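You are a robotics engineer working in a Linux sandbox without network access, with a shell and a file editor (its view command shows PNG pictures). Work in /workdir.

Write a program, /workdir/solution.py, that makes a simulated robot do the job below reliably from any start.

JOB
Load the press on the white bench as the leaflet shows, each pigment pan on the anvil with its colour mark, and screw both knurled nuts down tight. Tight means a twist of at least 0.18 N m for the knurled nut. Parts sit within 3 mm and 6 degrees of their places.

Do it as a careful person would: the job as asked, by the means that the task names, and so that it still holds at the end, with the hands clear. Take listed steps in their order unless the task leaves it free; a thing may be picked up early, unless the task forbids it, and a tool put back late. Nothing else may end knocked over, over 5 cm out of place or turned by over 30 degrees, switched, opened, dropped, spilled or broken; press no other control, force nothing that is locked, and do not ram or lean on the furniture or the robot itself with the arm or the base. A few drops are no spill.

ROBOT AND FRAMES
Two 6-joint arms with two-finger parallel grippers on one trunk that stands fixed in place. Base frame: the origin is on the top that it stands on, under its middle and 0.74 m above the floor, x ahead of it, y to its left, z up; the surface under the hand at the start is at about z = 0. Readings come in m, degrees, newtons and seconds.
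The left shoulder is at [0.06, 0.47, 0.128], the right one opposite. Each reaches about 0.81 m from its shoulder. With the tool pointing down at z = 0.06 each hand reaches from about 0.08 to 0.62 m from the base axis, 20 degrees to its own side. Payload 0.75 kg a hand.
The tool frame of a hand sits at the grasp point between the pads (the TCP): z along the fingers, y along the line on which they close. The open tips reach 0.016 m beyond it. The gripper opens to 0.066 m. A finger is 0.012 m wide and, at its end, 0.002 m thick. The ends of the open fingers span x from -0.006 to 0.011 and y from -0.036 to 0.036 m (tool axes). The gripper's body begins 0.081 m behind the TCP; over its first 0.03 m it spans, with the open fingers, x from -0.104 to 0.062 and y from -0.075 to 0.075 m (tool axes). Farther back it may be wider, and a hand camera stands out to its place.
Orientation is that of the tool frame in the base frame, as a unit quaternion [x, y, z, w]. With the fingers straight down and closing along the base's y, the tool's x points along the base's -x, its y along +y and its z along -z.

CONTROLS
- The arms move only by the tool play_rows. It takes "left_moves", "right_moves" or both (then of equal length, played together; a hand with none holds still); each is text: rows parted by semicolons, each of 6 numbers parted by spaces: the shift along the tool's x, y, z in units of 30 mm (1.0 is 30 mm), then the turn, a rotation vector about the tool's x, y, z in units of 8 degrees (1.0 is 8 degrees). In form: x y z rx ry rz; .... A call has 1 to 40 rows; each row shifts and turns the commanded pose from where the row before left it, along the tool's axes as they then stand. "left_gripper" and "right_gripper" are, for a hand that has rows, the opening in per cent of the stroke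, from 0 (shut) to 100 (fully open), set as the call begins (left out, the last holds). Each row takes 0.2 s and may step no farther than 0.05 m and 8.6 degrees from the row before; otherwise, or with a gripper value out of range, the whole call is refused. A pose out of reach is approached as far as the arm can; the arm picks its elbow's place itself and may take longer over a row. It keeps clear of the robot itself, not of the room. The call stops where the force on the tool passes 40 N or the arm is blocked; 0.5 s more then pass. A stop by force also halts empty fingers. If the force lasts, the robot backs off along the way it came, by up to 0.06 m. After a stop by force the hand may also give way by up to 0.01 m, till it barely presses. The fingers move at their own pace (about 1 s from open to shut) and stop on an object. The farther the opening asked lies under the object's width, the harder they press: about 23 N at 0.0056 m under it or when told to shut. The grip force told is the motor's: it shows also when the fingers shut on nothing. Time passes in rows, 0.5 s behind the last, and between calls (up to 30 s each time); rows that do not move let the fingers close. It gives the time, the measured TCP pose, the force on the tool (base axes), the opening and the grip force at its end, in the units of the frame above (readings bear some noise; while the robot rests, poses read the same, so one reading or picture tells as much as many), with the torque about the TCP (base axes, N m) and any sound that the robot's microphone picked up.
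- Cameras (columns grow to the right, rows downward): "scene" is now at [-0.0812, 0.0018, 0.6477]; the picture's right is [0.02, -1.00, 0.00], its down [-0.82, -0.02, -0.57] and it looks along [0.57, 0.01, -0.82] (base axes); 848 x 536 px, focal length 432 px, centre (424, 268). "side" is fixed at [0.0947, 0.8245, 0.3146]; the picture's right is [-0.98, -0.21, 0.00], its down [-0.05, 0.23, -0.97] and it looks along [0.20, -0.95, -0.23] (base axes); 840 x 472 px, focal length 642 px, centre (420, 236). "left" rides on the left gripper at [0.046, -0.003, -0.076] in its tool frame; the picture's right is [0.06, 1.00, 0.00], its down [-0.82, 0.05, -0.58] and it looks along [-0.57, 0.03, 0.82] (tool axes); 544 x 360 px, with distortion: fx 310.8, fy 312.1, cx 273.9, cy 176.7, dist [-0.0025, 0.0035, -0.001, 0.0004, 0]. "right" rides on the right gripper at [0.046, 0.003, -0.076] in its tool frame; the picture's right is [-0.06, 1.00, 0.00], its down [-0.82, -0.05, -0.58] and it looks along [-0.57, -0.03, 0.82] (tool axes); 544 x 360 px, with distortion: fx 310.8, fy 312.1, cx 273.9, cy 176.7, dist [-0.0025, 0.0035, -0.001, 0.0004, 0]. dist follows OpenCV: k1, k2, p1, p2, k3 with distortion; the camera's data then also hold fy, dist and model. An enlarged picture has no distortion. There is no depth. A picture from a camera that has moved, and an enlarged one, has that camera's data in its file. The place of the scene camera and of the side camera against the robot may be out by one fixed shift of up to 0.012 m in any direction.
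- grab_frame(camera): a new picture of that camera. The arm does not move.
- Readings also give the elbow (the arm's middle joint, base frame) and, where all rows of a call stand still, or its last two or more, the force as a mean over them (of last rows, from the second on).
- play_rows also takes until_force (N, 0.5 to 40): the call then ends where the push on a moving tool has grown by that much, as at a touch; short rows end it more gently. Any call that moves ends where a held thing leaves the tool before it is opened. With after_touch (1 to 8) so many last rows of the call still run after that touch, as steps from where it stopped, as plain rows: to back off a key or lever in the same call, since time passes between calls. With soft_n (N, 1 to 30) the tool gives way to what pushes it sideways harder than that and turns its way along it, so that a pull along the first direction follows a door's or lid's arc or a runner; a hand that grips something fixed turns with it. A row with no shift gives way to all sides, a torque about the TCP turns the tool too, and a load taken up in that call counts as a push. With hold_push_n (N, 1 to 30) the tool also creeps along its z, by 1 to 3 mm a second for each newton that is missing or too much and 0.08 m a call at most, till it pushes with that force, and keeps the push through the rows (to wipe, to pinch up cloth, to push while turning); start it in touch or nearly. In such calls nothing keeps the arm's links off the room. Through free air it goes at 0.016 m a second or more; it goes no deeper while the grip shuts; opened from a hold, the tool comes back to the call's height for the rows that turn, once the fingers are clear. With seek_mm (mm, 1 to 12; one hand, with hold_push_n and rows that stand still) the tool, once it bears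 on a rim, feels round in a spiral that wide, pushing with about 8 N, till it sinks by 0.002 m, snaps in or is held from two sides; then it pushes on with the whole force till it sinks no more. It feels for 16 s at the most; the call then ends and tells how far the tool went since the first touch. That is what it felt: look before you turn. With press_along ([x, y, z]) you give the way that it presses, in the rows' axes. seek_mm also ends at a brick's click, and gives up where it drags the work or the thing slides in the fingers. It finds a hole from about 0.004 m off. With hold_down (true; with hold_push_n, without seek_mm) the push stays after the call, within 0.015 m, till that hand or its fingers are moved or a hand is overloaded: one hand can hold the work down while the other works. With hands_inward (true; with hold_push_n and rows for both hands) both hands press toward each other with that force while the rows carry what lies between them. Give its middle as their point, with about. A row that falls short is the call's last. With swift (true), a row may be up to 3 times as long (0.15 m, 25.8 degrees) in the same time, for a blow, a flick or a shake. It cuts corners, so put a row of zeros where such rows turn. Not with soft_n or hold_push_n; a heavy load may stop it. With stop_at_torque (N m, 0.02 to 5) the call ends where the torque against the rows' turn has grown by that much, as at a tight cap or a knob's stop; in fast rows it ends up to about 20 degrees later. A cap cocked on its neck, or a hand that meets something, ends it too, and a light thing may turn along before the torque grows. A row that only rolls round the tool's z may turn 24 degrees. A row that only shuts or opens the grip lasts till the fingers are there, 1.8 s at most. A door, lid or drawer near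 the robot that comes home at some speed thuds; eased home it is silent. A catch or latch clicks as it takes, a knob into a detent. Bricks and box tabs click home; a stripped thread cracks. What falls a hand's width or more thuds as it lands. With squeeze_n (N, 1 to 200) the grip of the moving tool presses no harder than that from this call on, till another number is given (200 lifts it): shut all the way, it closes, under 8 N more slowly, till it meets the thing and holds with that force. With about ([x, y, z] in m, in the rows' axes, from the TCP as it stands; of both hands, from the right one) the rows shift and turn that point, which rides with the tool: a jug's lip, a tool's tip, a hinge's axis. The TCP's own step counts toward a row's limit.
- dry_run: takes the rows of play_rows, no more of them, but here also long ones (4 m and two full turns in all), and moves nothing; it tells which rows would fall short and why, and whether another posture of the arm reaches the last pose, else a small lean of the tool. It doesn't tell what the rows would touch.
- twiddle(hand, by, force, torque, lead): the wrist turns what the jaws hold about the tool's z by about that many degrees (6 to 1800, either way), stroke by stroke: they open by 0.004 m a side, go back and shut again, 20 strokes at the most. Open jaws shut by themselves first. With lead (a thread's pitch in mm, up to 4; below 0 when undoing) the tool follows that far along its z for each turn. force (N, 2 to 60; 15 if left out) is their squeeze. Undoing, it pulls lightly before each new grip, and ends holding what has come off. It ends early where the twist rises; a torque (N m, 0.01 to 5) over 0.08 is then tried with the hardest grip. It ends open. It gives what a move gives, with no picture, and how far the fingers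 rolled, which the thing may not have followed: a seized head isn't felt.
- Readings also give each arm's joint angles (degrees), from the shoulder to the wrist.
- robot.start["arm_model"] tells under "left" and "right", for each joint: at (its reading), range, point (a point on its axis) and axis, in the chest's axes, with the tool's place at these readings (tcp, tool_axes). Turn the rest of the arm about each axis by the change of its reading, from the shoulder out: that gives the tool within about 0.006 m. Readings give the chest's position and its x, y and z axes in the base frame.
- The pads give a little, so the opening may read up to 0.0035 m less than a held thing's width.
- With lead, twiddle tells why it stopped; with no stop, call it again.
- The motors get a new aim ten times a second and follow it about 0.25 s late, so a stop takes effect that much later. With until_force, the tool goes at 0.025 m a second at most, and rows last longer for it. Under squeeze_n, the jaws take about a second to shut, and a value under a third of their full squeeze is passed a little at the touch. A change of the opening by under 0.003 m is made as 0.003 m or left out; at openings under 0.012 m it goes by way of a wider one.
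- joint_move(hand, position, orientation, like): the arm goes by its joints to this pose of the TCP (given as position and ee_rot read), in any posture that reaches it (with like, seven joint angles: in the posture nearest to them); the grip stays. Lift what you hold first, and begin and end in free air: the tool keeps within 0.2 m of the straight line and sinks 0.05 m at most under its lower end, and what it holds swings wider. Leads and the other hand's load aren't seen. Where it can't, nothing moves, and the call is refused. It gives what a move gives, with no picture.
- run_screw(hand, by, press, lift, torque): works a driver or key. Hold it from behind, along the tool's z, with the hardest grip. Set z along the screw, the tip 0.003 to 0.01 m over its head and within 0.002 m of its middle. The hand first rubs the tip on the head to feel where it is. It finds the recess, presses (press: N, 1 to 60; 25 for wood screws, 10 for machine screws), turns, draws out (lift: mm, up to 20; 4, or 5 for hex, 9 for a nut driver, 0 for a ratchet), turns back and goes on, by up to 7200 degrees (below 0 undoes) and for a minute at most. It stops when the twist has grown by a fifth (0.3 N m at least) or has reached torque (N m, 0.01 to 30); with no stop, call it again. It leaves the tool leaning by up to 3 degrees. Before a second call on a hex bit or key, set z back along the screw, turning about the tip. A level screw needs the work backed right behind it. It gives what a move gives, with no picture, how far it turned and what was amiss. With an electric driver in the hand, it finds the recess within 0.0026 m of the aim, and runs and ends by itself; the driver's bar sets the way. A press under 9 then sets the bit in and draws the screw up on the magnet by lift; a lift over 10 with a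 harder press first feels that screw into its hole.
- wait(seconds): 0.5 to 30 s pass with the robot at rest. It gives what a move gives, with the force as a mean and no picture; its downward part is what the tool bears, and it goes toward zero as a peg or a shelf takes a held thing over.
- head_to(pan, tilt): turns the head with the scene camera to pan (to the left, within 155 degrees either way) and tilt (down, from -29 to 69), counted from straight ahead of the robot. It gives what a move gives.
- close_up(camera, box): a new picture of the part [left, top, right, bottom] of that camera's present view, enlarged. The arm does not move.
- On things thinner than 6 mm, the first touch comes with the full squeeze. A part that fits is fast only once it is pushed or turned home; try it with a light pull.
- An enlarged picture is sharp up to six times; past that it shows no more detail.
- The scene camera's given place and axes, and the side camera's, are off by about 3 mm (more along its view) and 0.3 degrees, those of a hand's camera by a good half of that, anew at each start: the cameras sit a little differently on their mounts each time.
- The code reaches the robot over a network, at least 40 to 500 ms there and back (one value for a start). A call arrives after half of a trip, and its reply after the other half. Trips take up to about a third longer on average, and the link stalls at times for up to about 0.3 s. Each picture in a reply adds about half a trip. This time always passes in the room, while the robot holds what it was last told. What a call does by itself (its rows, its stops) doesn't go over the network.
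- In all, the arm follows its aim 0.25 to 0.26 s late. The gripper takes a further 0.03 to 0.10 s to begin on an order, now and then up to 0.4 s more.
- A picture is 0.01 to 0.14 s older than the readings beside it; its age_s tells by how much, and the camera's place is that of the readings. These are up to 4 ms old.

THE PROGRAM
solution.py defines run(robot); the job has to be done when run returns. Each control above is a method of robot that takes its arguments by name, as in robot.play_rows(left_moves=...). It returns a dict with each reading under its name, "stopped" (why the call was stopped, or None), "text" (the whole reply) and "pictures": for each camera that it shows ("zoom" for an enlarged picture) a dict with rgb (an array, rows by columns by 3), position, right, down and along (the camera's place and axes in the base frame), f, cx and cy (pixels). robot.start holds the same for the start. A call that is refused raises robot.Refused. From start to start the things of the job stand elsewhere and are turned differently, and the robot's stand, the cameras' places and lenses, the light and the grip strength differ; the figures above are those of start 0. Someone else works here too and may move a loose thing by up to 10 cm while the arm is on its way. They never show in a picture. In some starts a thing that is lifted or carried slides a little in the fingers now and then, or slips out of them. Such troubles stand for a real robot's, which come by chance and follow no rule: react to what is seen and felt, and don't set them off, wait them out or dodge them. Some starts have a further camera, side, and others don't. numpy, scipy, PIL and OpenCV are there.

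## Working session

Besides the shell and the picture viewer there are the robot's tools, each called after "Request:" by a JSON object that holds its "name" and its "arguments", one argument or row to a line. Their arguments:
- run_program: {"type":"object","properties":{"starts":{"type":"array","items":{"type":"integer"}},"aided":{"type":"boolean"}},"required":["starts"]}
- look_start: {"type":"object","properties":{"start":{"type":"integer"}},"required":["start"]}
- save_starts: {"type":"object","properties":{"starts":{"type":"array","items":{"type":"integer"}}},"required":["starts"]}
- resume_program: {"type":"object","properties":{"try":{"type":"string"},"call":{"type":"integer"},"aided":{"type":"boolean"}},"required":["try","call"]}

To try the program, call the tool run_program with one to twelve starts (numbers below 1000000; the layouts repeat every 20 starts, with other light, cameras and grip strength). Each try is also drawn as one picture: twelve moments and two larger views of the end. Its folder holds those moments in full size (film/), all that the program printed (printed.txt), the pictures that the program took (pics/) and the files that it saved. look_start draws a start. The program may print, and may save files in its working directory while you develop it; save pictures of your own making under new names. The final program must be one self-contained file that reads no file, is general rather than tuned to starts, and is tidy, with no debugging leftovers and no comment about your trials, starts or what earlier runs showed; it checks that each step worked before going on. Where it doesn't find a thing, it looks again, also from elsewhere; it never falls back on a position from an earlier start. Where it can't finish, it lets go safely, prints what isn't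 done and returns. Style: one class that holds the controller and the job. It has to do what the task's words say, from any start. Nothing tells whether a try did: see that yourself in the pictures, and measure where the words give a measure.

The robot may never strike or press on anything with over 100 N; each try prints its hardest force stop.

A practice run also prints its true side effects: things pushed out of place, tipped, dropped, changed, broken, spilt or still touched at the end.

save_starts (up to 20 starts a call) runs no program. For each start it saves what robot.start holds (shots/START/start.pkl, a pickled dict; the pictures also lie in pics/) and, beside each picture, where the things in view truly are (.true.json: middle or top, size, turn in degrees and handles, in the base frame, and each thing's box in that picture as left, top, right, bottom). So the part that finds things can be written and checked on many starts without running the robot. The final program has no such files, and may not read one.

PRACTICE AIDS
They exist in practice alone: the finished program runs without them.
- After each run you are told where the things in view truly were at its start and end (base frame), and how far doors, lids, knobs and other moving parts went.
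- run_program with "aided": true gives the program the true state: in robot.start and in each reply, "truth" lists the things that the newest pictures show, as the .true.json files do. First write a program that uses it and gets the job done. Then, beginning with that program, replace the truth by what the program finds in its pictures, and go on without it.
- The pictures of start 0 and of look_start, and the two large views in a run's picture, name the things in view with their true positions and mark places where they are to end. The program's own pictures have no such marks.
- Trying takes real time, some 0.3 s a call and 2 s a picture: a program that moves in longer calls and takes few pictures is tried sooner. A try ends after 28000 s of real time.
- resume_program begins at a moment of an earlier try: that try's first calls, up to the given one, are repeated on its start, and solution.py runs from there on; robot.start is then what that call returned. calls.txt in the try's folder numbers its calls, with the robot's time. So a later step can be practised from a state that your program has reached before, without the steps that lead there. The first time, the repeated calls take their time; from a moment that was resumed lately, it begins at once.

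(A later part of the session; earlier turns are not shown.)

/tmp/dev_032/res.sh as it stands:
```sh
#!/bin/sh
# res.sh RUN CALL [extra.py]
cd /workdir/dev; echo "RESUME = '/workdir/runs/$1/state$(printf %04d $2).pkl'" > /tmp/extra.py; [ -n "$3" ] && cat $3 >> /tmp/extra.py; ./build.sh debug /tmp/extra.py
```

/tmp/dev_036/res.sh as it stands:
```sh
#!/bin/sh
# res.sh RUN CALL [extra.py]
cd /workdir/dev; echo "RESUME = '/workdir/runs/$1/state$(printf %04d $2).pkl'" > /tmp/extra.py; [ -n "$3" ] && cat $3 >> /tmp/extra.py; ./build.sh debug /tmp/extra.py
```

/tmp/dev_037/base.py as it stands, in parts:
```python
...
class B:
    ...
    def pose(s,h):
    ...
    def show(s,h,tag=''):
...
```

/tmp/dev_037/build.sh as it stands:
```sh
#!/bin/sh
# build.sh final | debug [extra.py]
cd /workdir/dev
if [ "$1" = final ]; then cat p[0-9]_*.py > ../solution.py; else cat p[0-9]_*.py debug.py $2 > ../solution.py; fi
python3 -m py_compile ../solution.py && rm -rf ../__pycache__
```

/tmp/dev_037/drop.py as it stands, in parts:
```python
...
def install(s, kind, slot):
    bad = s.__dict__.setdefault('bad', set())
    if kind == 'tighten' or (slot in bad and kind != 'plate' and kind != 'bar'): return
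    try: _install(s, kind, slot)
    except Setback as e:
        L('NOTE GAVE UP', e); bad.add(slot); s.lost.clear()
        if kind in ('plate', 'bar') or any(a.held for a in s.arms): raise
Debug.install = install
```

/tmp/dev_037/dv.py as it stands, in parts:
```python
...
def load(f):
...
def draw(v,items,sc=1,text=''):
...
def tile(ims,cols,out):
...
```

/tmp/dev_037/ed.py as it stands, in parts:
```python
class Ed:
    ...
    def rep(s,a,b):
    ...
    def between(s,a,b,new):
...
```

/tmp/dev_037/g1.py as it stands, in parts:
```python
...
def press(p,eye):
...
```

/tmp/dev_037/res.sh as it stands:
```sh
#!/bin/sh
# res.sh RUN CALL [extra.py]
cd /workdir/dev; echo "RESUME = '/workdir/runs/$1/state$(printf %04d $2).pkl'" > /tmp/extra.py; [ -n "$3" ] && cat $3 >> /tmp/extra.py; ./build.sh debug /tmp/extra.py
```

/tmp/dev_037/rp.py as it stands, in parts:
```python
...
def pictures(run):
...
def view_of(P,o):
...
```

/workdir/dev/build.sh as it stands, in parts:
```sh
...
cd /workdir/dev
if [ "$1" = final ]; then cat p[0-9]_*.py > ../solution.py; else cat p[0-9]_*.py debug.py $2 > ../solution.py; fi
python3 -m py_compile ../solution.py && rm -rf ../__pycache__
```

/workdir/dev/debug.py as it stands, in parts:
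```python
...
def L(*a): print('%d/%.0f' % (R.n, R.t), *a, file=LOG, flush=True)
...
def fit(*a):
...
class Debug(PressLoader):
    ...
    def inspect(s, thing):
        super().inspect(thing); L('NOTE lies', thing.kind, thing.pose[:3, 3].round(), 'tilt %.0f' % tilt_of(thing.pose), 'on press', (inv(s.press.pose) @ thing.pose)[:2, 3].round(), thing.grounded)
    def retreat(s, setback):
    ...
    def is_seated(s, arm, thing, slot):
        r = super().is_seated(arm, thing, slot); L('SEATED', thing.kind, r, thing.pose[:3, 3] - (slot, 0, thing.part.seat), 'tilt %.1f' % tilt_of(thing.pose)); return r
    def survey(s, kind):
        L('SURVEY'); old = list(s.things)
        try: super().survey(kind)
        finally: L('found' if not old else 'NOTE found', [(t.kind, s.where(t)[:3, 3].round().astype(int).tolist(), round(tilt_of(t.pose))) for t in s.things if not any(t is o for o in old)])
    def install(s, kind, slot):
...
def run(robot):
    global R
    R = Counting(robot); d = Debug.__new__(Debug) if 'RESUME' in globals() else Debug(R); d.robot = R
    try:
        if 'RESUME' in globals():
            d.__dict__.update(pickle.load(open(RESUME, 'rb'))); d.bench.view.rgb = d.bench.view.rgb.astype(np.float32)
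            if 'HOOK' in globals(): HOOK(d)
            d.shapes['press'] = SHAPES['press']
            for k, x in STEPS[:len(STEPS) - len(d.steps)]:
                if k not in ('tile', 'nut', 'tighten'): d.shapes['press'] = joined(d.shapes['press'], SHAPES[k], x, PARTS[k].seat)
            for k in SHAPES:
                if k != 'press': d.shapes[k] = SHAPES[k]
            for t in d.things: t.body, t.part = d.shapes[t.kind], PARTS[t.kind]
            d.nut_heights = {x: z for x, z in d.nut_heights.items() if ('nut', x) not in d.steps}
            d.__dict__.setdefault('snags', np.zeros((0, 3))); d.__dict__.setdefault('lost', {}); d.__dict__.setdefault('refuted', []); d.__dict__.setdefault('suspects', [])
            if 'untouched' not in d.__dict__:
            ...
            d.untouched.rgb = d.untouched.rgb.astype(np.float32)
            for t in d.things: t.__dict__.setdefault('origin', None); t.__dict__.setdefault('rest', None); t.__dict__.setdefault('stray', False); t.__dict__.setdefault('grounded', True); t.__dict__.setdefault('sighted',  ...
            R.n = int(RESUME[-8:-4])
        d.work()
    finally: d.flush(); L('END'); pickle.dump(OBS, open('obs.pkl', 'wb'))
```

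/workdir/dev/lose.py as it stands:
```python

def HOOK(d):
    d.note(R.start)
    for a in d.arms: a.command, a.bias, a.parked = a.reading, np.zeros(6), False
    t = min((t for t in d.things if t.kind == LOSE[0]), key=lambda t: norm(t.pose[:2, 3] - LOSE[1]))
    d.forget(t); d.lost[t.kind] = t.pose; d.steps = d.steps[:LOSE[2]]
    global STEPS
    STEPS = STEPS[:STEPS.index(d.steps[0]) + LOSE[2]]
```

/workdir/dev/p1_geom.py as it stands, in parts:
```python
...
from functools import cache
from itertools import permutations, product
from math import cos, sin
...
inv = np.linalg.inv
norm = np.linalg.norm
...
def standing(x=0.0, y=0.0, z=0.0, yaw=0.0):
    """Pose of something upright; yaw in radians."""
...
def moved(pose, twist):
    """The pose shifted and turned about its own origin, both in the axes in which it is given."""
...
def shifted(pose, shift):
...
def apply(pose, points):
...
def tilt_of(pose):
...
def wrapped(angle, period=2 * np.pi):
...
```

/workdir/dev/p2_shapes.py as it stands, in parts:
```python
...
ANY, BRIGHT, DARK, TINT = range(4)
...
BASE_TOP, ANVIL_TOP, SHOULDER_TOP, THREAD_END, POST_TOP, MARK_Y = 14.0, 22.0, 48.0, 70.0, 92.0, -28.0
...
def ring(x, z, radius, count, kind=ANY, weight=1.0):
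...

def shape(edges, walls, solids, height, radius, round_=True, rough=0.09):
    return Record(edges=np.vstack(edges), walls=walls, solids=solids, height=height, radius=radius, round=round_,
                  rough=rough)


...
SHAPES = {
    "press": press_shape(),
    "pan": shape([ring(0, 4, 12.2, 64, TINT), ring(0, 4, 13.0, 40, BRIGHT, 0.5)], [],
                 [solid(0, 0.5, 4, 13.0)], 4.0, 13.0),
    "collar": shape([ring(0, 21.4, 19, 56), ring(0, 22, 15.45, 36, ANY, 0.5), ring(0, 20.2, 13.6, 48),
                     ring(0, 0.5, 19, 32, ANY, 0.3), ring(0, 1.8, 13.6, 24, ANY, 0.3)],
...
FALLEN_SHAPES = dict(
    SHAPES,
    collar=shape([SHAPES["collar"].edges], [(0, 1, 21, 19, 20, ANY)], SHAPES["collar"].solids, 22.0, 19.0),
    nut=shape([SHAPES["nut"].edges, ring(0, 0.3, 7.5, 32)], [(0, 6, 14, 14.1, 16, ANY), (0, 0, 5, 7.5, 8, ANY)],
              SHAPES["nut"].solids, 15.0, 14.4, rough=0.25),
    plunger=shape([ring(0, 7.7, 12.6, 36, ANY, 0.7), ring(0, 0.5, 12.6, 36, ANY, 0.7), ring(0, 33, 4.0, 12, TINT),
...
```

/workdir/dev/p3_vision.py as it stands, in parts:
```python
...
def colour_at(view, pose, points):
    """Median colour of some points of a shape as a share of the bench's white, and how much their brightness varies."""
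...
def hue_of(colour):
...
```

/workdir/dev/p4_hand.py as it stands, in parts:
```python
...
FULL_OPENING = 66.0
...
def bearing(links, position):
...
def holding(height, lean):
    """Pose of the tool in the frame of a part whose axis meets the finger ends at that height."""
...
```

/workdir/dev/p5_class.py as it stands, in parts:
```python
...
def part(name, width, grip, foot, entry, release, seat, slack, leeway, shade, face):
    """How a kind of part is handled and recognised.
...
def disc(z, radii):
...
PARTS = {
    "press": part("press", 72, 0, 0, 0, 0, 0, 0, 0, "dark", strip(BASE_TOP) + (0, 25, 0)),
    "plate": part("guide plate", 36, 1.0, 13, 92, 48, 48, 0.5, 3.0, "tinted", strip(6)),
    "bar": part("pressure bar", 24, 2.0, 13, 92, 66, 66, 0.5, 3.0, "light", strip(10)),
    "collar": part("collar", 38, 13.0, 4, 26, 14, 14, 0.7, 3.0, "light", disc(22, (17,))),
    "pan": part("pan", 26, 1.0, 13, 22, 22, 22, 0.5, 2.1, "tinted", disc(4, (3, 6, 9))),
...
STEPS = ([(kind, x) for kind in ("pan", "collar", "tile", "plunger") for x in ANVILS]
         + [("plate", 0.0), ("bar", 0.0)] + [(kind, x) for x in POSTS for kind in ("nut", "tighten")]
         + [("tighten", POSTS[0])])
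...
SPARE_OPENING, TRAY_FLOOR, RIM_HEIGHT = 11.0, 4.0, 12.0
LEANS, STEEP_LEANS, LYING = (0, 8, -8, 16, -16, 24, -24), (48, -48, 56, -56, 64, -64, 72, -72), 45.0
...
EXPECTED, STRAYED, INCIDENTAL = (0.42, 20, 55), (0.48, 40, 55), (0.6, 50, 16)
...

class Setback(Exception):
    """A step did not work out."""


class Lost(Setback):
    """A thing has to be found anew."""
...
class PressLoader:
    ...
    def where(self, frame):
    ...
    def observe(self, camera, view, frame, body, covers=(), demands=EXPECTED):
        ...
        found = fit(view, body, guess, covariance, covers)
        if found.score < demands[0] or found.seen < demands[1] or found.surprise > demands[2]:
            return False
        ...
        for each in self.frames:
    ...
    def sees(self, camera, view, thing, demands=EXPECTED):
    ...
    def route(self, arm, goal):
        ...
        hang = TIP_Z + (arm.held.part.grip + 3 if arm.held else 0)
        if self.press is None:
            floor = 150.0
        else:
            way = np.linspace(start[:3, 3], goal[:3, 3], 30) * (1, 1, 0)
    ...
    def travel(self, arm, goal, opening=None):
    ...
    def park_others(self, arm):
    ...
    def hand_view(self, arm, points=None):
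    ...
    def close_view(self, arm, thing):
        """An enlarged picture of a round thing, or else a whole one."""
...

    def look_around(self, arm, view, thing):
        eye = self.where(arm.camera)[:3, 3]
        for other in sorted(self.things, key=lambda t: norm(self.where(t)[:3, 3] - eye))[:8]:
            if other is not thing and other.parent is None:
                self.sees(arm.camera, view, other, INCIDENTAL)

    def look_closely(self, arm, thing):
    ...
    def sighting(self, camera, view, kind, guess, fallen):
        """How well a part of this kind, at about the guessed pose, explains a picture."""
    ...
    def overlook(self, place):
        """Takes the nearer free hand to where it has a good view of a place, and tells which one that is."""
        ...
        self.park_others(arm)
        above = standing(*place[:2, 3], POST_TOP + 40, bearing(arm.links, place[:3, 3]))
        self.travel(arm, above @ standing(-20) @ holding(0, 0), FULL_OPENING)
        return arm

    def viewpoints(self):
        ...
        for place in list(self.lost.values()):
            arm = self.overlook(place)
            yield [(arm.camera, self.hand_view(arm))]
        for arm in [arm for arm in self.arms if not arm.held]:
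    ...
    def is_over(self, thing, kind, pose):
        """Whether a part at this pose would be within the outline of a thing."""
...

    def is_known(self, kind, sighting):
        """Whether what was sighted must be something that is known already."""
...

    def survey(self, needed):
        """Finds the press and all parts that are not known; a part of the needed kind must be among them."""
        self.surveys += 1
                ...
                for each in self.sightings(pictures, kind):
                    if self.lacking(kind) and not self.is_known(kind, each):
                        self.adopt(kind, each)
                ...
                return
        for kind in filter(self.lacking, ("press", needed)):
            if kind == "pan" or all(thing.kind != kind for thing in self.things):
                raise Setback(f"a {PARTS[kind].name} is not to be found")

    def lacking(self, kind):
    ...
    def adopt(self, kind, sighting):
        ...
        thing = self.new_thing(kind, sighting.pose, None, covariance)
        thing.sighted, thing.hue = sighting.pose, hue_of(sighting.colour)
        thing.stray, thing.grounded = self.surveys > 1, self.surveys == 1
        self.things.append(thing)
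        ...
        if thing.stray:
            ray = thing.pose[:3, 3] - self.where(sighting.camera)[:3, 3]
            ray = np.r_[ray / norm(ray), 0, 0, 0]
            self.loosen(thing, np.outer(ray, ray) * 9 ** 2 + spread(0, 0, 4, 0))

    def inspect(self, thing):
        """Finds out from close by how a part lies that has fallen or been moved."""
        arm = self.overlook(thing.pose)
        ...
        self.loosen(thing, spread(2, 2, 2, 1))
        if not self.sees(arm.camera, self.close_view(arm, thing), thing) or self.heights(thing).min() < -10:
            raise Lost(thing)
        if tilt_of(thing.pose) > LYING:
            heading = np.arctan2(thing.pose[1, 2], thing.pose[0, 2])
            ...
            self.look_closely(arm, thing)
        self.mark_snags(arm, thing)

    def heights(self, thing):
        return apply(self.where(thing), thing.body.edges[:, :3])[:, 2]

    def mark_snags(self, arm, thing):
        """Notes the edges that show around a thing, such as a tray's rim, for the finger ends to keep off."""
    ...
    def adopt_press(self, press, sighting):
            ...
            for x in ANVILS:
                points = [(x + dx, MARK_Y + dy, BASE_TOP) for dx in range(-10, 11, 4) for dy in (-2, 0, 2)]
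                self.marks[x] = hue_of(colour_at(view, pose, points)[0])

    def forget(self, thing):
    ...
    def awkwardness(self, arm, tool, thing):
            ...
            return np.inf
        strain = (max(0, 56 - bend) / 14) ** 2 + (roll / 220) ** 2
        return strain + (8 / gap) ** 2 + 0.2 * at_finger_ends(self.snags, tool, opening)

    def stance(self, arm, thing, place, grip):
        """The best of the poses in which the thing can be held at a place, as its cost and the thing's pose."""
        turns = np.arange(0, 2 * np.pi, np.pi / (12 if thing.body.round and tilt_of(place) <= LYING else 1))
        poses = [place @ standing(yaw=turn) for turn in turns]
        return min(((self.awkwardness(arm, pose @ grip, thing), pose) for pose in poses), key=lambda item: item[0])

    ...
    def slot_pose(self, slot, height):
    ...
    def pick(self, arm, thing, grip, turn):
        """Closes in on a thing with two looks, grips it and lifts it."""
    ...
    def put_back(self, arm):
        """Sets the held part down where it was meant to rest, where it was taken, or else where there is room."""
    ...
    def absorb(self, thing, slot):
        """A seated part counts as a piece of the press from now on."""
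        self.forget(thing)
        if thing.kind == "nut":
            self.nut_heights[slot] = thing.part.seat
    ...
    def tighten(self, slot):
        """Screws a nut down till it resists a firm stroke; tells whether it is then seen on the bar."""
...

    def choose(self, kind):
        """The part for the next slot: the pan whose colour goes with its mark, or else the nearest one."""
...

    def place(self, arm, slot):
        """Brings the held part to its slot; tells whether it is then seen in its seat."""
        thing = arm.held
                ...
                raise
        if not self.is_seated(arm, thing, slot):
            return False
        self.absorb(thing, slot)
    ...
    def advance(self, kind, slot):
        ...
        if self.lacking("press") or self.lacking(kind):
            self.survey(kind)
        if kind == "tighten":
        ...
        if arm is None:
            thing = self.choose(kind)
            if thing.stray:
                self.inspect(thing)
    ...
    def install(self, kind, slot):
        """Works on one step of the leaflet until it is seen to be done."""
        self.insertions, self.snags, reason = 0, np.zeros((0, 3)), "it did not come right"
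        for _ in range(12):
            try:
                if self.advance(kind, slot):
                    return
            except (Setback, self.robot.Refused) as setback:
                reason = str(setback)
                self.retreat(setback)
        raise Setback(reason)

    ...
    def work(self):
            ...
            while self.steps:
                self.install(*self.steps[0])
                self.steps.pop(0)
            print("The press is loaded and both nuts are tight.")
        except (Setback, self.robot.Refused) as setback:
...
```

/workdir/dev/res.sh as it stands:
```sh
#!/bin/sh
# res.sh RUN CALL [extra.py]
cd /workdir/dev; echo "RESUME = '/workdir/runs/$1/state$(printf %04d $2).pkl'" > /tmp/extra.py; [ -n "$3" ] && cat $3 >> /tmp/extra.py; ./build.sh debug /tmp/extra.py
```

```bash
cd /workdir/runs/040_start40; python3 ../../dev/mont.py /tmp/m.png 2 600 o0253.jpg o0263.jpg o0255.jpg o0256.jpg
```

```text
(no output)
```

View /tmp/m.png

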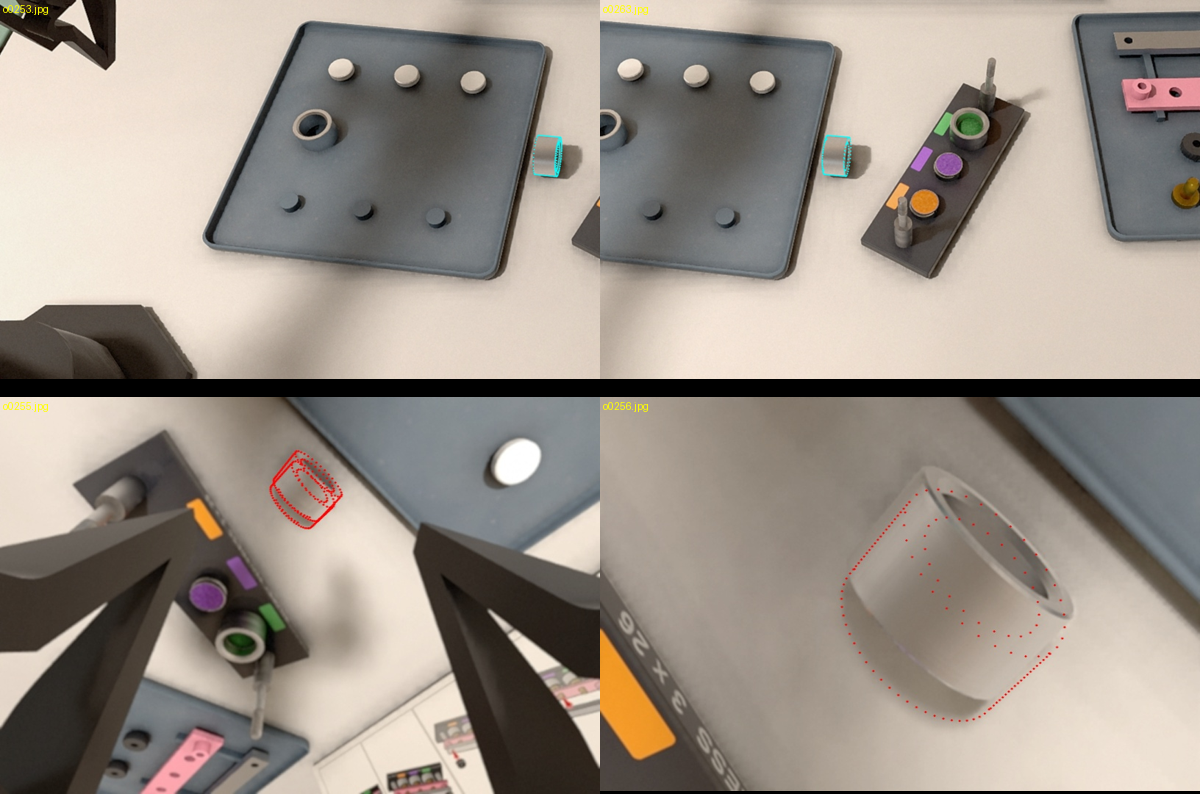

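```bash
cd /workdir/dev; cat rp.py; cat dv.py | head -60; cat t15.py
```

```text
# replay observations: rp.py RUN kind [from to [draw]]
from dv import *
def pictures(run):
    pics=sorted([f[:-4] for f in glob.glob(run+'/pics/*.png') if '/000_' not in f],key=lambda f:int(os.path.basename(f).split('_')[0]))
    calls=[int(l.split()[0]) for l in open(run+'/calls.txt') if 'grab_frame' in l or 'close_up' in l]
    return dict(zip(calls[::-1],pics[::-1]))
@cache
def loaded(n):
    b=SHAPES['press']
    for k,x in STEPS[:n]:
        if k not in ('tile','nut','tighten'): b=joined(b,SHAPES[k],x,PARTS[k].seat)
    return b
def view_of(P,o):
    v=make_view(load(P[o['n']]))
    if o['tool'] is not None and o['kind']!='fingers': mask_fingers(v,o['tool'],o['opening'])
    return v
if __name__=='__main__':
    run,kind=sys.argv[1:3]; a,b=(int(sys.argv[3]),int(sys.argv[4])) if len(sys.argv)>3 else (0,9999)
    P=pictures(run); ims=[]
    for o in pickle.load(open(run+'/obs.pkl','rb')):
        if o['kind']==kind and a<=o['n']<=b and o['tool'] is not None and o['score']>0.2:
            v=view_of(P,o); cov=[(SHAPES[k],p) for k,p in o['covers']]
            body=loaded(o['loaded']) if kind=='press' else SHAPES[kind]; f=fit(v,body,o['guess'],o['cov'],cov)
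            print(o['n'],'z' if v.focal[0]>450 else 'w','held' if o['held'] else '','%.2f->%.2f/%d/%.0f'%(o['score'],f.score,f.seen,f.surprise),dg(step_of(inv(o['guess'])@f.pose)).round(1),'old',dg(step_of(inv(o['guess'])@o['pose'])).round(1))
            ims.append(draw(v,[(body,f.pose,cov)],1.1,str(o['n'])))
    if len(sys.argv)>5: tile(ims[-6:],3,'/tmp/m.png')
import os,json,pickle,glob,sys,time
D=os.path.dirname(os.path.abspath(__file__))
exec(''.join(open(f).read() for f in sorted(glob.glob(D+'/p[0-9]_*.py'))))
from PIL import Image
np.set_printoptions(precision=2, suppress=True, linewidth=200)
def load(f):
    d=json.load(open(f+'.json')); d['rgb']=np.array(Image.open(f+'.png').convert('RGB')); return d
def draw(v,items,sc=1,text=''):
    im=v.rgb.astype(np.uint8).copy(); edge=v.free-cv2.erode(v.free,np.ones((3,3))); im[edge>0]=(255,0,0)
    im=cv2.resize(im,None,fx=sc,fy=sc,interpolation=cv2.INTER_CUBIC if sc>1 else cv2.INTER_AREA)
    for k,(body,pose,covers) in enumerate(items):
        for u in (traced(v,body,pose,covers).pixels+.5)*sc-.5: cv2.circle(im,(int(u[0]*16),int(u[1]*16)),12,[(0,255,255),(255,255,0),(0,255,0)][k%3],-1,cv2.LINE_AA,4)
    cv2.putText(im,text,(3,14),0,0.45,(255,255,0),1)
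    return im
def tile(ims,cols,out):
    H=max(i.shape[0] for i in ims);W=max(i.shape[1] for i in ims); m=np.zeros((H*((len(ims)+cols-1)//cols),W*cols,3),np.uint8)
    for k,i in enumerate(ims): m[H*(k//cols):H*(k//cols)+i.shape[0],W*(k%cols):W*(k%cols)+i.shape[1]]=i
    Image.fromarray(m).save(out)
def dg(s): return np.r_[s[:3],np.degrees(s[3:])]
# offline sighting regression
from rp import *
from multiprocessing import Pool
C=[('037_start35',630,'nut',(303,-266)),('037_start38',454,'nut',(210,-335)),('037_start28',172,'collar',(268,271)),('037_start28',183,'collar',(268,271)),
   ('033_start2',157,'collar',(248,185)),('034_start2',553,'plunger',(228,-126)),('036_start21',355,'tile',(135,0)),('036_start21',375,'tile',(126,22)),('036_start21',92,'pan',(218,116)),('037_start35',235,'tile',(420,325)),('037_start27',761,'nut',(268,-225)),('037_start34',111,'collar',(267,280))]
def one(c):
    run,n,kind,xy=c; run='../runs/'+run; cv2.setNumThreads(1)
    P=pictures(run)
    while 'scene' not in P.get(n,''): n-=1
    st=pickle.load(open(max(f for f in glob.glob(run+'/state*.pkl') if int(f[-8:-4])<n),'rb'))
    s=PressLoader.__new__(PressLoader); s.__dict__.update(st); s.shapes=dict(SHAPES); s.refuted=[]
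    for t in s.things: t.body=SHAPES[t.kind]
    s.things=[t for t in s.things if not (t.kind==kind and norm(t.pose[:2,3]-xy)<15)]
    s.lost={kind:standing(0,0,100,0)}
    P0=pictures(run.replace('034_','033_')); first=min(k for k in P0 if 'scene' in P0[k]); s.suspects=changes(make_view(load(P[n])),make_view(load(P0[first])),25)
    D=[]
    if len(sys.argv)>1: PressLoader.sighting.__globals__['DIAG']=lambda l: norm(apply(l['pose'],(0,0,SHAPES[kind].height/2))[:2]-xy)<25 and print('   %.2f whole %.2f'%(l['score'],l['whole']),l['fallen'],l['suits'],l['colour'].round(2).tolist(),l['pose'][:3,3].round(),'t%.0f'%tilt_of(l['pose']))
    near=min(norm(p[:2]-xy) for p in s.suspects+[np.ones(3)*999])
    F=[f for f in s.sightings([(s.head,make_view(load(P[n+k]))) for k in (1,2,3)],kind) if not s.is_known(kind,f)]
    mid=lambda f:apply(f.pose,(0,0,SHAPES[kind].height/2))[:2]
    fmt=lambda f:'%.2f%s%s t%.0f'%(f.score,'F' if f.fallen else '',f.pose[:3,3].round().astype(int).tolist(),tilt_of(f.pose))
    return '%s %d %s susp%.0f TRUE %s | FALSE %s'%(run[8:],n,kind,near,'; '.join([fmt(f) for f in F if norm(mid(f)-xy)<22][:2]),'; '.join([fmt(f) for f in F if norm(mid(f)-xy)>=22][:2]))
if __name__=='__main__':
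    for l in Pool(2).imap(one,[C[int(a)] for a in sys.argv[1:]] or C): print(l)
```

```bash
cd /workdir/dev; cat > t18.py <<'E'
# lying collar: refit the inspect views with a supported prior / symmetric model
from rp import *
run='../runs/040_start40'; P=pictures(run)
old=FALLEN_SHAPES['collar']
sym=shape([ring(0,11+s*z,r,n,ANY,w) for s in (-1,1) for z,r,n,w in ((10.4,19,48,1),(11,15.45,36,0.5),(9.2,13.6,40,1))],[(0,1,21,19,20,ANY)],SHAPES['collar'].solids,22.0,19.0)
ims=[]
for o in pickle.load(open(run+'/obs.pkl','rb')):
    if o['n'] in (255,256,265,266) and o['tool'] is not None and tilt_of(o['world'])>45:
        v=view_of(P,o); eye=o['world']@inv(o['pose'] if o['ok'] else o['guess'])
        w=eye@o['guess']; head=np.array([-81,2,648.]); mid=apply(w,(0,0,11)); ray=(mid-head)/norm(mid-head)
        g=inv(eye)@shifted(w,ray*(21-mid[2])/ray[2])
        out=[]
        for b,gg in ((old,o['guess']),(old,g),(sym,o['guess']),(sym,g)):
            f=fit(v,b,gg,o['cov']); out.append('%.2f/%d %s'%(f.score,f.seen,apply(eye@f.pose,(0,0,11)).round()))
        print(o['n'],out); ims.append(draw(v,[(b,f.pose,())],600/v.size[0]))
tile(ims[1:],3,'/tmp/m.png')
E
python3 t18.py
```

```text
255 ['0.41/92 [308.  76.  19.]', '0.41/92 [309.  76.  18.]', '0.43/177 [307.  78.  24.]', '0.42/178 [308.  78.  24.]']
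255 ['0.35/90 [311.  67.   9.]', '0.41/92 [309.  76.  18.]', '0.44/177 [307.  79.  27.]', '0.43/177 [307.  79.  27.]']
256 ['0.22/85 [311.  71.  15.]', '0.32/93 [308.  77.  21.]', '0.43/177 [308.  77.  20.]', '0.43/177 [308.  77.  20.]']
265 ['0.39/167 [311.  76.  13.]', '0.37/167 [307.  77.  21.]', '0.32/180 [311.  76.  11.]', '0.42/181 [310.  76.  22.]']
265 ['0.45/168 [314.  93.   3.]', '0.43/168 [303.  77.  24.]', '0.31/184 [311.  94.  11.]', '0.39/182 [307.  77.  24.]']
266 ['0.32/167 [304.  79.  32.]', '0.41/167 [308.  77.  20.]', '0.32/180 [307.  78.  27.]', '0.32/180 [307.  78.  27.]']
```

```bash
cd /workdir/dev; cat > t18.py <<'E'
# lying collars: compare models on recorded hand views
from rp import *
from multiprocessing import Pool
old=FALLEN_SHAPES['collar']
def mk(rs,n=20): return shape([ring(0,11+s*z,r,c,ANY,w) for s in (-1,1) for z,r,c,w in rs],[(0,1,21,19,n,ANY)],SHAPES['collar'].solids,22.0,19.0)
M=[old,mk(((10.4,19,48,1),(11,15.45,36,0.5),(9.2,13.6,40,1))),mk(((10.4,19,48,1),(9.2,13.6,48,1))),mk(((10.4,19,48,1),(11,15.45,48,1)))]
def one(run):
    cv2.setNumThreads(1); P=pictures(run); out=[]; seen=set()
    ns={int(l.split('/')[0]) for l in open(run+'/log.txt') if 'see collar' in l}
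    for o in pickle.load(open(run+'/obs.pkl','rb')):
        if o['n'] in ns and o['kind'] in('press','collar') and o['tool'] is not None and tilt_of(o['world'])>45 and o['n'] not in seen and not o['held'] and o['n'] in P:
            seen.add(o['n']); v=view_of(P,o); eye=o['world']@inv(o['pose'] if o['ok'] else o['guess'])
            fs=[fit(v,b,o['guess'],o['cov']) for b in M]
            out.append('%s %d%s %.2f | '%(run[8:],o['n'],'z' if v.focal[0]>450 else ' ',o['score'])+'  '.join('%.2f z%d'%(f.score,apply(eye@f.pose,(0,0,11))[2]) for f in fs))
    return out[:7]
if __name__=='__main__':
    for o in Pool(2).imap(one,['../runs/'+r for r in '037_start28 040_start40 040_start44 040_start46 040_start49'.split()]): print('\n'.join(o))
E
python3 t18.py
```

```text
037_start28 177  0.53 | 0.51 z19  0.42 z28  0.46 z29  0.45 z-10
037_start28 178z 0.40 | 0.33 z20  0.20 z27  0.23 z29  0.24 z27
037_start28 179  0.51 | 0.44 z25  0.31 z26  0.33 z28  0.33 z26
037_start28 188  0.60 | 0.67 z19  0.56 z21  0.52 z20  0.66 z20
037_start28 189z 0.50 | 0.60 z23  0.48 z23  0.44 z22  0.58 z23
037_start28 191  0.62 | 0.61 z23  0.56 z24  0.60 z24  0.52 z22
037_start28 193z 0.31 | 0.42 z22  0.42 z22  0.38 z22  0.52 z22
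040_start40 255  0.40 | 0.41 z18  0.43 z24  0.47 z23  0.44 z20
040_start40 256z 0.23 | 0.22 z14  0.43 z20  0.42 z20  0.43 z20
040_start40 265  0.37 | 0.39 z13  0.32 z10  0.34 z9  0.48 z22
040_start40 266z 0.38 | 0.32 z31  0.32 z26  0.34 z16  0.37 z25
040_start40 275  0.43 | 0.43 z20  0.43 z26  0.47 z26  0.45 z22
040_start40 276z 0.37 | 0.37 z20  0.44 z19  0.44 z19  0.43 z20
040_start40 285  0.39 | 0.40 z19  0.42 z20  0.43 z20  0.46 z20


040_start49 1490  0.56 | 0.27 z10  0.25 z18  0.25 z27  0.24 z20
```

```bash
cd /workdir/dev; cp -r /workdir/dev /tmp/dev_040; cat > /tmp/e.py <<'E'
from ed import Ed
with Ed('p2_shapes.py') as e:
    e.rep('''def shape(edges, walls, solids, height, radius, round_=True, rough=0.09):
    return Record(edges=np.vstack(edges), walls=walls, solids=solids, height=height, radius=radius, round=round_,
                  rough=rough)''','''def shape(edges, walls, solids, height, radius, round_=True, rough=0.09, clear=1.0):
    """rough is how far the true edges may stray from these, clear how well they show."""
    return Record(edges=np.vstack(edges), walls=walls, solids=solids, height=height, radius=radius, round=round_,
                  rough=rough, clear=clear)''')
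    e.rep('''    collar=shape([SHAPES["collar"].edges], [(0, 1, 21, 19, 20, ANY)], SHAPES["collar"].solids, 22.0, 19.0),
''','''    collar=shape([ring(0, z, radius, 48) for z, radius in ((0, 15.45), (0.6, 19), (21.4, 19), (22, 15.45))],
                 [(0, 1, 21, 19, 20, ANY)], SHAPES["collar"].solids, 22.0, 19.0, clear=0.8),
''')
with Ed('p5_class.py') as e:
    e.rep('''if found.score < demands[0] or found.seen''','''if found.score < demands[0] * body.clear or found.seen''')
    e.rep('''    def look_around(self, arm, view, thing):
        eye = self.where(arm.camera)[:3, 3]
        for other in sorted(self.things, key=lambda t: norm(self.where(t)[:3, 3] - eye))[:8]:
            if other is not thing and other.parent is None:
                self.sees(arm.camera, view, other, INCIDENTAL)
''','''    def look_around(self, arm, view, thing=None):
        eye = self.where(arm.camera)[:3, 3]
        for other in sorted(self.things, key=lambda t: norm(self.where(t)[:3, 3] - eye))[:8]:
            if other is not thing and other.parent is None:
                self.sees(arm.camera, view, other, INCIDENTAL)
        return view
''')
    e.rep('''        above = standing(*place[:2, 3], POST_TOP + 40, bearing(arm.links, place[:3, 3]))
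        self.travel(arm, above @ standing(-20) @ holding(0, 0), FULL_OPENING)
''','''        heading = bearing(arm.links, place[:3, 3]) + (0.6, -0.6, 0)[self.surveys % 3]
        self.travel(arm, standing(*place[:2, 3], POST_TOP + 40, heading) @ standing(-20) @ holding(0, 0), FULL_OPENING)
''')
    e.rep('''            arm = self.overlook(place)
            yield [(arm.camera, self.hand_view(arm))]''','''            arm = self.overlook(place)
            yield [(arm.camera, self.look_around(arm, self.hand_view(arm)))]''')
    e.rep('''FULL_OPENING)
                yield [(arm.camera, self.hand_view(arm))]''','''FULL_OPENING)
                yield [(arm.camera, self.look_around(arm, self.hand_view(arm)))]''')
    e.between('''    def is_known(self, kind, sighting):''','''    def survey(self, needed):''','''    def is_doubled(self, kind, pose, camera, ignored=None):
        """Whether a part that is seen at this pose is in line with a known one of its kind."""
        places = [self.where(thing) for thing in self.things if thing.kind == kind and thing is not ignored]
        if self.press:
            places += [self.slot_pose(slot, PARTS[kind].seat) for each, slot in STEPS
                       if each == kind and (each, slot) not in self.steps]
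        middle, eye = (0, 0, SHAPES[kind].height / 2), self.where(camera)[:3, 3]
        ray = apply(pose, middle) - eye
        return any(norm(np.cross(apply(place, middle) - eye, ray)) < 13 * norm(ray) for place in places)

    def anvil_for(self, colour):
        """The anvil whose mark has this colour, if there is one."""
        return next((x for x, hue in self.marks.items() if abs(wrapped(hue_of(colour) - hue)) < 0.65), None)

    def is_new(self, kind, sighting):
        """Whether what was sighted can be a part that is lacking."""
        if kind == "pan":
            anvil = self.anvil_for(sighting.colour)
            if (kind, anvil) not in self.steps or any(pan.anvil == anvil for pan in self.things if pan.kind == kind):
                return False
        covered = not sighting.fallen and any(self.is_over(thing, kind, sighting.pose) for thing in self.things)
        return self.lacking(kind) and not covered and not self.is_doubled(kind, sighting.pose, sighting.camera)

''')
    e.rep('''if self.lacking(kind) and not self.is_known(kind, each):''','''if self.is_new(kind, each):''')
    e.rep('''        thing.sighted, thing.hue = sighting.pose, hue_of(sighting.colour)
''','''        thing.sighted, thing.anvil = sighting.pose, self.anvil_for(sighting.colour)
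''')
    e.rep('''            ray = thing.pose[:3, 3] - self.where(sighting.camera)[:3, 3]
            ray = np.r_[ray / norm(ray), 0, 0, 0]
''','''            ray = thing.pose[:3, 3] - self.where(sighting.camera)[:3, 3]
            ray = np.r_[ray / norm(ray), 0, 0, 0]
            rested = moved(thing.pose, ray * (TRAY_FLOOR - self.heights(thing).min()) / ray[2])
            if sighting.fallen and thing.body.round and not self.is_over(self.press, kind, rested):
                thing.pose = rested
''')
    e.rep('''        if not self.sees(arm.camera, self.close_view(arm, thing), thing) or self.heights(thing).min() < -10:
            raise Lost(thing)
''','''        if (not self.sees(arm.camera, self.close_view(arm, thing), thing) or self.heights(thing).min() < -10
                or self.is_doubled(thing.kind, thing.pose, arm.camera, thing)):
            raise Lost(thing)
''')
    e.rep('''        self.mark_snags(arm, thing)

''','''        self.mark_snags(arm, thing)
        return arm

''')
    e.between('''    def choose(self, kind):''','''    def place(self, arm, slot):''','''    def choose(self, kind, slot):
        """The part for a slot: the pan whose colour goes with its mark, or else the nearest one."""
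        loose = [thing for thing in self.things if thing.kind == kind and (kind != "pan" or thing.anvil == slot)]
        if not loose:
            raise Setback(f"a {PARTS[kind].name} is not to be found")
        return min(loose, key=lambda thing: norm(self.where(thing)[:2, 3] - self.press.pose[:2, 3]))

''')
    e.rep('''        for kind in filter(self.lacking, ("press", needed)):
            if kind == "pan" or all(thing.kind != kind for thing in self.things):
                raise Setback(f"a {PARTS[kind].name} is not to be found")
''','''        if self.press is None:
            raise Setback("the press is not to be found")
''')
    e.rep('''    def survey(self, needed):
        """Finds the press and all parts that are not known; a part of the needed kind must be among them."""''','''    def survey(self):
        """Looks for the press and all parts that are not known."""''')
    e.rep('self.survey(kind)','self.survey()')
    e.rep('thing = self.choose(kind)\n','thing = self.choose(kind, slot)\n')
with Ed('p1_geom.py') as e:
    e.rep('from itertools import permutations, product','from itertools import product')
with Ed('debug.py') as e:
    e.rep('def survey(s, kind):','def survey(s):'); e.rep('super().survey(kind)','super().survey()')
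    e.rep("super().inspect(thing); L('NOTE lies'","r = super().inspect(thing); L('NOTE lies'"); e.rep("[:2, 3].round(), thing.grounded)","[:2, 3].round(), thing.grounded); return r")
    e.rep("t.__dict__.setdefault('sighted', t.pose)","t.__dict__.setdefault('sighted', t.pose); t.__dict__.setdefault('anvil', min(d.marks, key=lambda x: abs(wrapped(d.marks[x] - t.__dict__.get('hue', 0)))))")
E
cat ed.py; PYTHONPATH=. python3 /tmp/e.py; grep -n "def advance" -A22 p5_class.py
```

```text
class Ed:
    def __init__(s,f): s.f=f; s.s=open(f).read()
    def rep(s,a,b):
        assert a in s.s, a
        s.s=s.s.replace(a,b); return s
    def between(s,a,b,new):
        i=s.s.index(a); j=s.s.index(b,i+1) if b else len(s.s); s.s=s.s[:i]+new+s.s[j:]; return s
    def __enter__(s): return s
    def __exit__(s,t,*a):
        if t is None: open(s.f,'w').write(s.s)
1060:    def advance(self, kind, slot):
1061-        """Takes a part to its place, or as far as one hand can; tells whether the step is done."""
1062-        if self.lacking("press") or self.lacking(kind):
1063-            self.survey()
1064-        if kind == "tighten":
1065-            return self.tighten(slot)
1066-        arm = next((arm for arm in self.arms if arm.held), None)
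1067-        if arm is None:
1068-            thing = self.choose(kind, slot)
1069-            if thing.stray:
1070-                self.inspect(thing)
1071-            plan = self.plan(thing, slot)
1072-            arm = plan.arm
1073-            self.park_others(arm)
1074-            thing.rest = plan.rest
1075-            self.pick(arm, thing, plan.grip, plan.turn)
1076-        if arm.held.rest is not None:
1077-            self.put_back(arm)
1078-            return False
1079-        return self.place(arm, slot)
1080-
1081-    def retreat(self, setback):
1082-        """Lifts the hands clear, and allows for what they may have shifted."""
```

```bash
cd /workdir/dev; cat > /tmp/e.py <<'E'
from ed import Ed
with Ed('p5_class.py') as e:
    e.rep('''                points = [(x + dx, MARK_Y + dy, BASE_TOP) for dx in range(-10, 11, 4) for dy in (-2, 0, 2)]
                self.marks[x] = hue_of(colour_at(view, pose, points)[0])
''','''                patches = [disc(BASE_TOP, (1, 2.5)) + (x + along, MARK_Y, 0) for along in (-9, 0, 9)]
                self.marks[x] = hue_of(max((colour_at(view, pose, patch)[0] for patch in patches), key=np.ptp))
''')
    e.rep('''        """A seated part counts as a piece of the press from now on."""
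        self.forget(thing)
''','''        """A seated part counts as a piece of the press from now on, and its step as done."""
        self.forget(thing)
        self.steps.remove((thing.kind, slot))
''')
    e.rep('''        """Brings the held part to its slot; tells whether it is then seen in its seat."""''','''        """Brings the held part to its slot and checks its seat."""''')
    e.rep('''            self.put_back(arm)
            return False
        place = standing''','''            self.put_back(arm)
            return
        place = standing''')
    e.between('''        if not self.is_seated(arm, thing, slot):
            return False''','''    def retreat(self, setback):''','''        if self.is_seated(arm, thing, slot):
            self.absorb(thing, slot)

    def has_landed(self, arm, thing):
        """Whether a stray has fallen right into a seat that is meant for it."""
        for kind, slot in self.steps:
            offset = self.where(thing)[:3, 3] - self.slot_pose(slot, thing.part.seat)[:3, 3]
            if thing.suits(kind, slot) and norm(offset * (1, 1, 0.5)) < 6 and tilt_of(thing.pose) < 20:
                thing.stray = False
                if self.is_seated(arm, thing, slot):
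                    self.absorb(thing, slot)
                    return True
        return False

    def advance(self, kind, slot):
        """Takes a part to its place, or as far as one hand can."""
        if self.lacking("press") or self.lacking(kind):
            self.survey()
        if kind == "tighten":
            if self.tighten(slot):
                self.steps.pop(0)
            return
        arm = next((arm for arm in self.arms if arm.held), None)
        if arm is None:
            thing = self.choose(kind, slot)
            if thing.stray and self.has_landed(self.inspect(thing), thing):
                return
            plan = self.plan(thing, slot)
            arm = plan.arm
            self.park_others(arm)
            thing.rest = plan.rest
            self.pick(arm, thing, plan.grip, plan.turn)
        if arm.held.rest is None:
            self.place(arm, slot)
        else:
            self.put_back(arm)

''')
    e.rep('''if thing.suits(kind, slot) and norm''','''if belongs(thing, kind, slot) and norm''')
    e.rep('''if thing.kind == kind and (kind != "pan" or thing.anvil == slot)]''','''if belongs(thing, kind, slot)]''')
    e.rep('''class Setback(Exception):''','''def belongs(thing, kind, slot):
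    return thing.kind == kind and (kind != "pan" or thing.anvil == slot)


class Setback(Exception):''')
    e.rep('''if (kind, anvil) not in self.steps or any(pan.anvil == anvil for pan in self.things if pan.kind == kind):''','''if (kind, anvil) not in self.steps or any(belongs(thing, kind, anvil) for thing in self.things):''')
    e.rep('''        """Works on one step of the leaflet until it is seen to be done."""
        self.insertions, self.snags, reason = 0, np.zeros((0, 3)), "it did not come right"
        for _ in range(12):
            try:
                if self.advance(kind, slot):
                    return
            except (Setback, self.robot.Refused) as setback:
                reason = str(setback)
                self.retreat(setback)
''','''        """Works on the next step of the leaflet until a step is seen to be done."""
        self.insertions, self.snags = 0, np.zeros((0, 3))
        left, reason = len(self.steps), "it did not come right"
        for _ in range(12):
            try:
                self.advance(kind, slot)
            except (Setback, self.robot.Refused) as setback:
                reason = str(setback)
                self.retreat(setback)
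            if len(self.steps) < left:
                return
''')
    e.rep('''                self.install(*self.steps[0])
                self.steps.pop(0)
''','''                self.install(*self.steps[0])
''')
    e.rep('''        """Finds out from close by how a part lies that has fallen or been moved."""''','''        """Finds out from close by how a part lies that has fallen or been moved; tells which hand has looked."""''')
with Ed('drop.py') as e:
    e.rep("kind != 'bar'): return\n","kind != 'bar'): s.steps.pop(0); return\n")
    e.rep("for a in s.arms): raise\n","for a in s.arms): raise\n        s.steps.pop(0)\n")
E
PYTHONPATH=. python3 /tmp/e.py; sh build.sh debug; grep -n "STEPS" p5_class.py debug.py | cut -c1-160; python3 sm.py ../runs/040_start40 385 412 'NOTE|SETBACK|SURVEY|PLAN|STEP|SEATED|found' | cut -c1-150 | head;  python3 sm.py ../runs/040_start49 915 1000 'NOTE|SETBACK|SURVEY|PLAN|STEP|SEATED|found' | cut -c1-150 | head -20
```

```text
p5_class.py:38:STEPS = ([(kind, x) for kind in ("pan", "collar", "tile", "plunger") for x in ANVILS]
p5_class.py:77:        self.things, self.press, self.marks, self.steps = [], None, {}, list(STEPS)
p5_class.py:490:        suits = expected.shade in shades(colour, mottle) or kind == "press" and len(self.steps) < len(STEPS)
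p5_class.py:548:            places += [self.slot_pose(slot, PARTS[kind].seat) for each, slot in STEPS
debug.py:31:        OBS.append(dict(n=R.n, loaded=len(STEPS) - len(s.steps), arm=arm and arm.name, reading=arm and arm.reading, world=s.where(frame), kind=name(
debug.py:106:            for k, x in STEPS[:len(STEPS) - len(d.steps)]:
388/933 NOTE drop collar [253. -10. 121.] on press [46. 2.]
395/945 SEATED collar True [-0. 0.3 -0.7] tilt 0.2
395/945 STEP tile -48.0
395/945 PLAN tile -48.0 left cost 1.9 lean 16 rest None 0.5s
407/979 NOTE drop tile [335. -57. 90.] on press [-48. 2.]
924/1906 SEATED tile True [0.6 0.7 0.9] tilt 0.4
924/1906 STEP plunger -48.0
924/1906 PLAN plunger -48.0 right cost 0.5 lean 0 rest None 0.0s
934/1935 NOTE drop plunger [341. -140. 132.] on press [-69. 103.]
938/1941 SETBACK the plunger has slipped out of the fingers
939/1943 SURVEY
945/1949 NOTE found [('plunger', [356, -124, 28], 109)]
948/1964 NOTE lies plunger [365. -127. 15.] tilt 108 on press [-75. 76.] False
948/1964 SETBACK the plunger lies where no hand can take it to its place
949/1977 SURVEY
955/1982 NOTE found [('plunger', [355, -124, 29], 109)]
958/1997 NOTE lies plunger [365. -127. 16.] tilt 108 on press [-75. 76.] False
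958/1997 SETBACK the plunger lies where no hand can take it to its place
959/2009 SURVEY
965/2014 NOTE found [('plunger', [355, -124, 29], 108)]
968/2029 NOTE lies plunger [364. -127. 17.] tilt 108 on press [-75. 76.] False
968/2029 SETBACK the plunger lies where no hand can take it to its place
969/2041 SURVEY
975/2046 NOTE found [('plunger', [355, -124, 29], 109)]
978/2060 NOTE lies plunger [365. -126. 16.] tilt 108 on press [-75. 76.] False
```

```bash
cd /workdir/dev; cat > /tmp/e.py <<'E'
from ed import Ed
with Ed('p5_class.py') as e:
    e.rep('''        turns = np.arange(0, 2 * np.pi, np.pi / (12 if thing.body.round and tilt_of(place) <= LYING else 1))
        poses = [place @ standing(yaw=turn) for turn in turns]
''','''        turns = range(0, 360, 15) if tilt_of(place) <= LYING else (-15, 0, 15, 165, 180, 195)
        poses = [place @ standing(yaw=np.radians(turn)) for turn in (turns if thing.body.round else (0, 180))]
''')
    e.rep('''+ (roll / 220) ** 2
''','''+ (roll / 220) ** 2 + 20 * tool[2, 1] ** 2
''')
E
PYTHONPATH=. python3 /tmp/e.py; python3 - <<'E'
import pickle,numpy as np
for r,n,k in (('040_start40',232,'collar'),('040_start40',395,'tile'),('040_start49',924,'plunger')):
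    d=pickle.load(open('/workdir/runs/%s/state%04d.pkl'%(r,n),'rb'))
    print(r,[t.pose[:2,3].round().tolist() for t in d['things'] if t.kind==k], d['press'].pose[:2,3])
E
python3 sm.py ../runs/040_start40 395 425 'NOTE|SETBACK|SURVEY|PLAN|STEP|SEATED|found' | cut -c1-150 | head -6
(echo "LOSE=('collar',(300,200),1)"; cat lose.py) > /tmp/x.py; sh res.sh 040_start40 232 /tmp/x.py
```

```text
040_start40 [[333.0, 243.0], [342.0, 314.0]] [294.64585873 -31.24838535]
040_start40 [[413.0, 233.0], [421.0, 305.0], [404.0, 161.0]] [293.85977117 -31.56630707]
040_start49 [[256.0, -352.0], [259.0, -292.0], [262.0, -232.0]] [374.59239726 -20.69809574]
395/945 SEATED collar True [-0. 0.3 -0.7] tilt 0.2
395/945 STEP tile -48.0
395/945 PLAN tile -48.0 left cost 1.9 lean 16 rest None 0.5s
407/979 NOTE drop tile [335. -57. 90.] on press [-48. 2.]
417/993 SETBACK the tile is not in sight
418/997 SURVEY
```

Request:
{"name": "resume_program", "arguments": {
  "try": "runs/040_start40",
  "call": 246
}}

```text
start 40: the program ran to its end; ended at 624 s after 33 calls; force stops 0; side effects: none; picture: runs/041_start40/film.png
truly, at the start (base frame, m): three pan press middle [0.297, -0.035, 0.046], turned 151.0 degrees; pan of loose green pigment middle [0.248, 0.177, 0.015], turned -97.0 degrees; die collar middle [0.345, 0.31, 0.015], turned -97.0 degrees; pressing tile middle [0.424, 0.3, 0.014], turned -97.0 degrees; brass plunger middle [0.27, -0.265, 0.021], turned -89.0 degrees; pan of loose purple pigment middle [0.265, 0.32, 0.015], turned -97.0 degrees; die collar middle [0.336, 0.238, 0.015], turned -97.0 degrees; pressing tile middle [0.415, 0.229, 0.014], turned -97.0 degrees; brass plunger middle [0.272, -0.325, 0.021], turned -89.0 degrees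; pan of loose orange pigment middle [0.257, 0.248, 0.015], turned -97.0 degrees; die collar middle [0.327, 0.167, 0.015], turned -97.0 degrees; pressing tile middle [0.407, 0.157, 0.014], turned -97.0 degrees; brass plunger middle [0.273, -0.385, 0.021], turned -89.0 degrees; guide plate middle [0.389, -0.322, 0.022], turned -89.0 degrees; pressure bar middle [0.457, -0.321, 0.018], turned -89.0 degrees; knurled nut middle [0.324, -0.284, 0.012], turned -89.0 degrees
truly, at the end (base frame, m): three pan press middle [0.297, -0.035, 0.046], turned 151.0 degrees; pan of loose green pigment middle [0.338, -0.058, 0.024], turned -176.0 degrees; die collar middle [0.296, -0.036, 0.025], turned -126.0 degrees; pressing tile middle [0.424, 0.3, 0.014], turned -97.0 degrees; brass plunger middle [0.27, -0.265, 0.021], turned -89.0 degrees; pan of loose purple pigment middle [0.296, -0.035, 0.024], turned -70.0 degrees; die collar middle [0.311, 0.073, 0.019], turned 174.0 degrees; pressing tile middle [0.415, 0.229, 0.014], turned -97.0 degrees; brass plunger middle [0.272, -0.325, 0.021], turned -89.0 degrees; pan of loose orange pigment middle [0.256, -0.013, 0.024], turned -87.0 degrees; die collar middle [0.338, -0.058, 0.025], turned -103.0 degrees; pressing tile middle [0.407, 0.157, 0.014], turned -97.0 degrees; brass plunger middle [0.273, -0.385, 0.021], turned -89.0 degrees; guide plate middle [0.389, -0.322, 0.022], turned -89.0 degrees; pressure bar middle [0.457, -0.321, 0.018], turned -89.0 degrees; knurled nut middle [0.324, -0.284, 0.012], turned -89.0 degrees
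The press is loaded and both nuts are tight.
```

```bash
cd /workdir/dev; (echo "LOSE=('collar',(300,200),2)"; cat lose.py) > /tmp/x.py; sh res.sh 040_start40 232 /tmp/x.py
```

```text
(no output)
```

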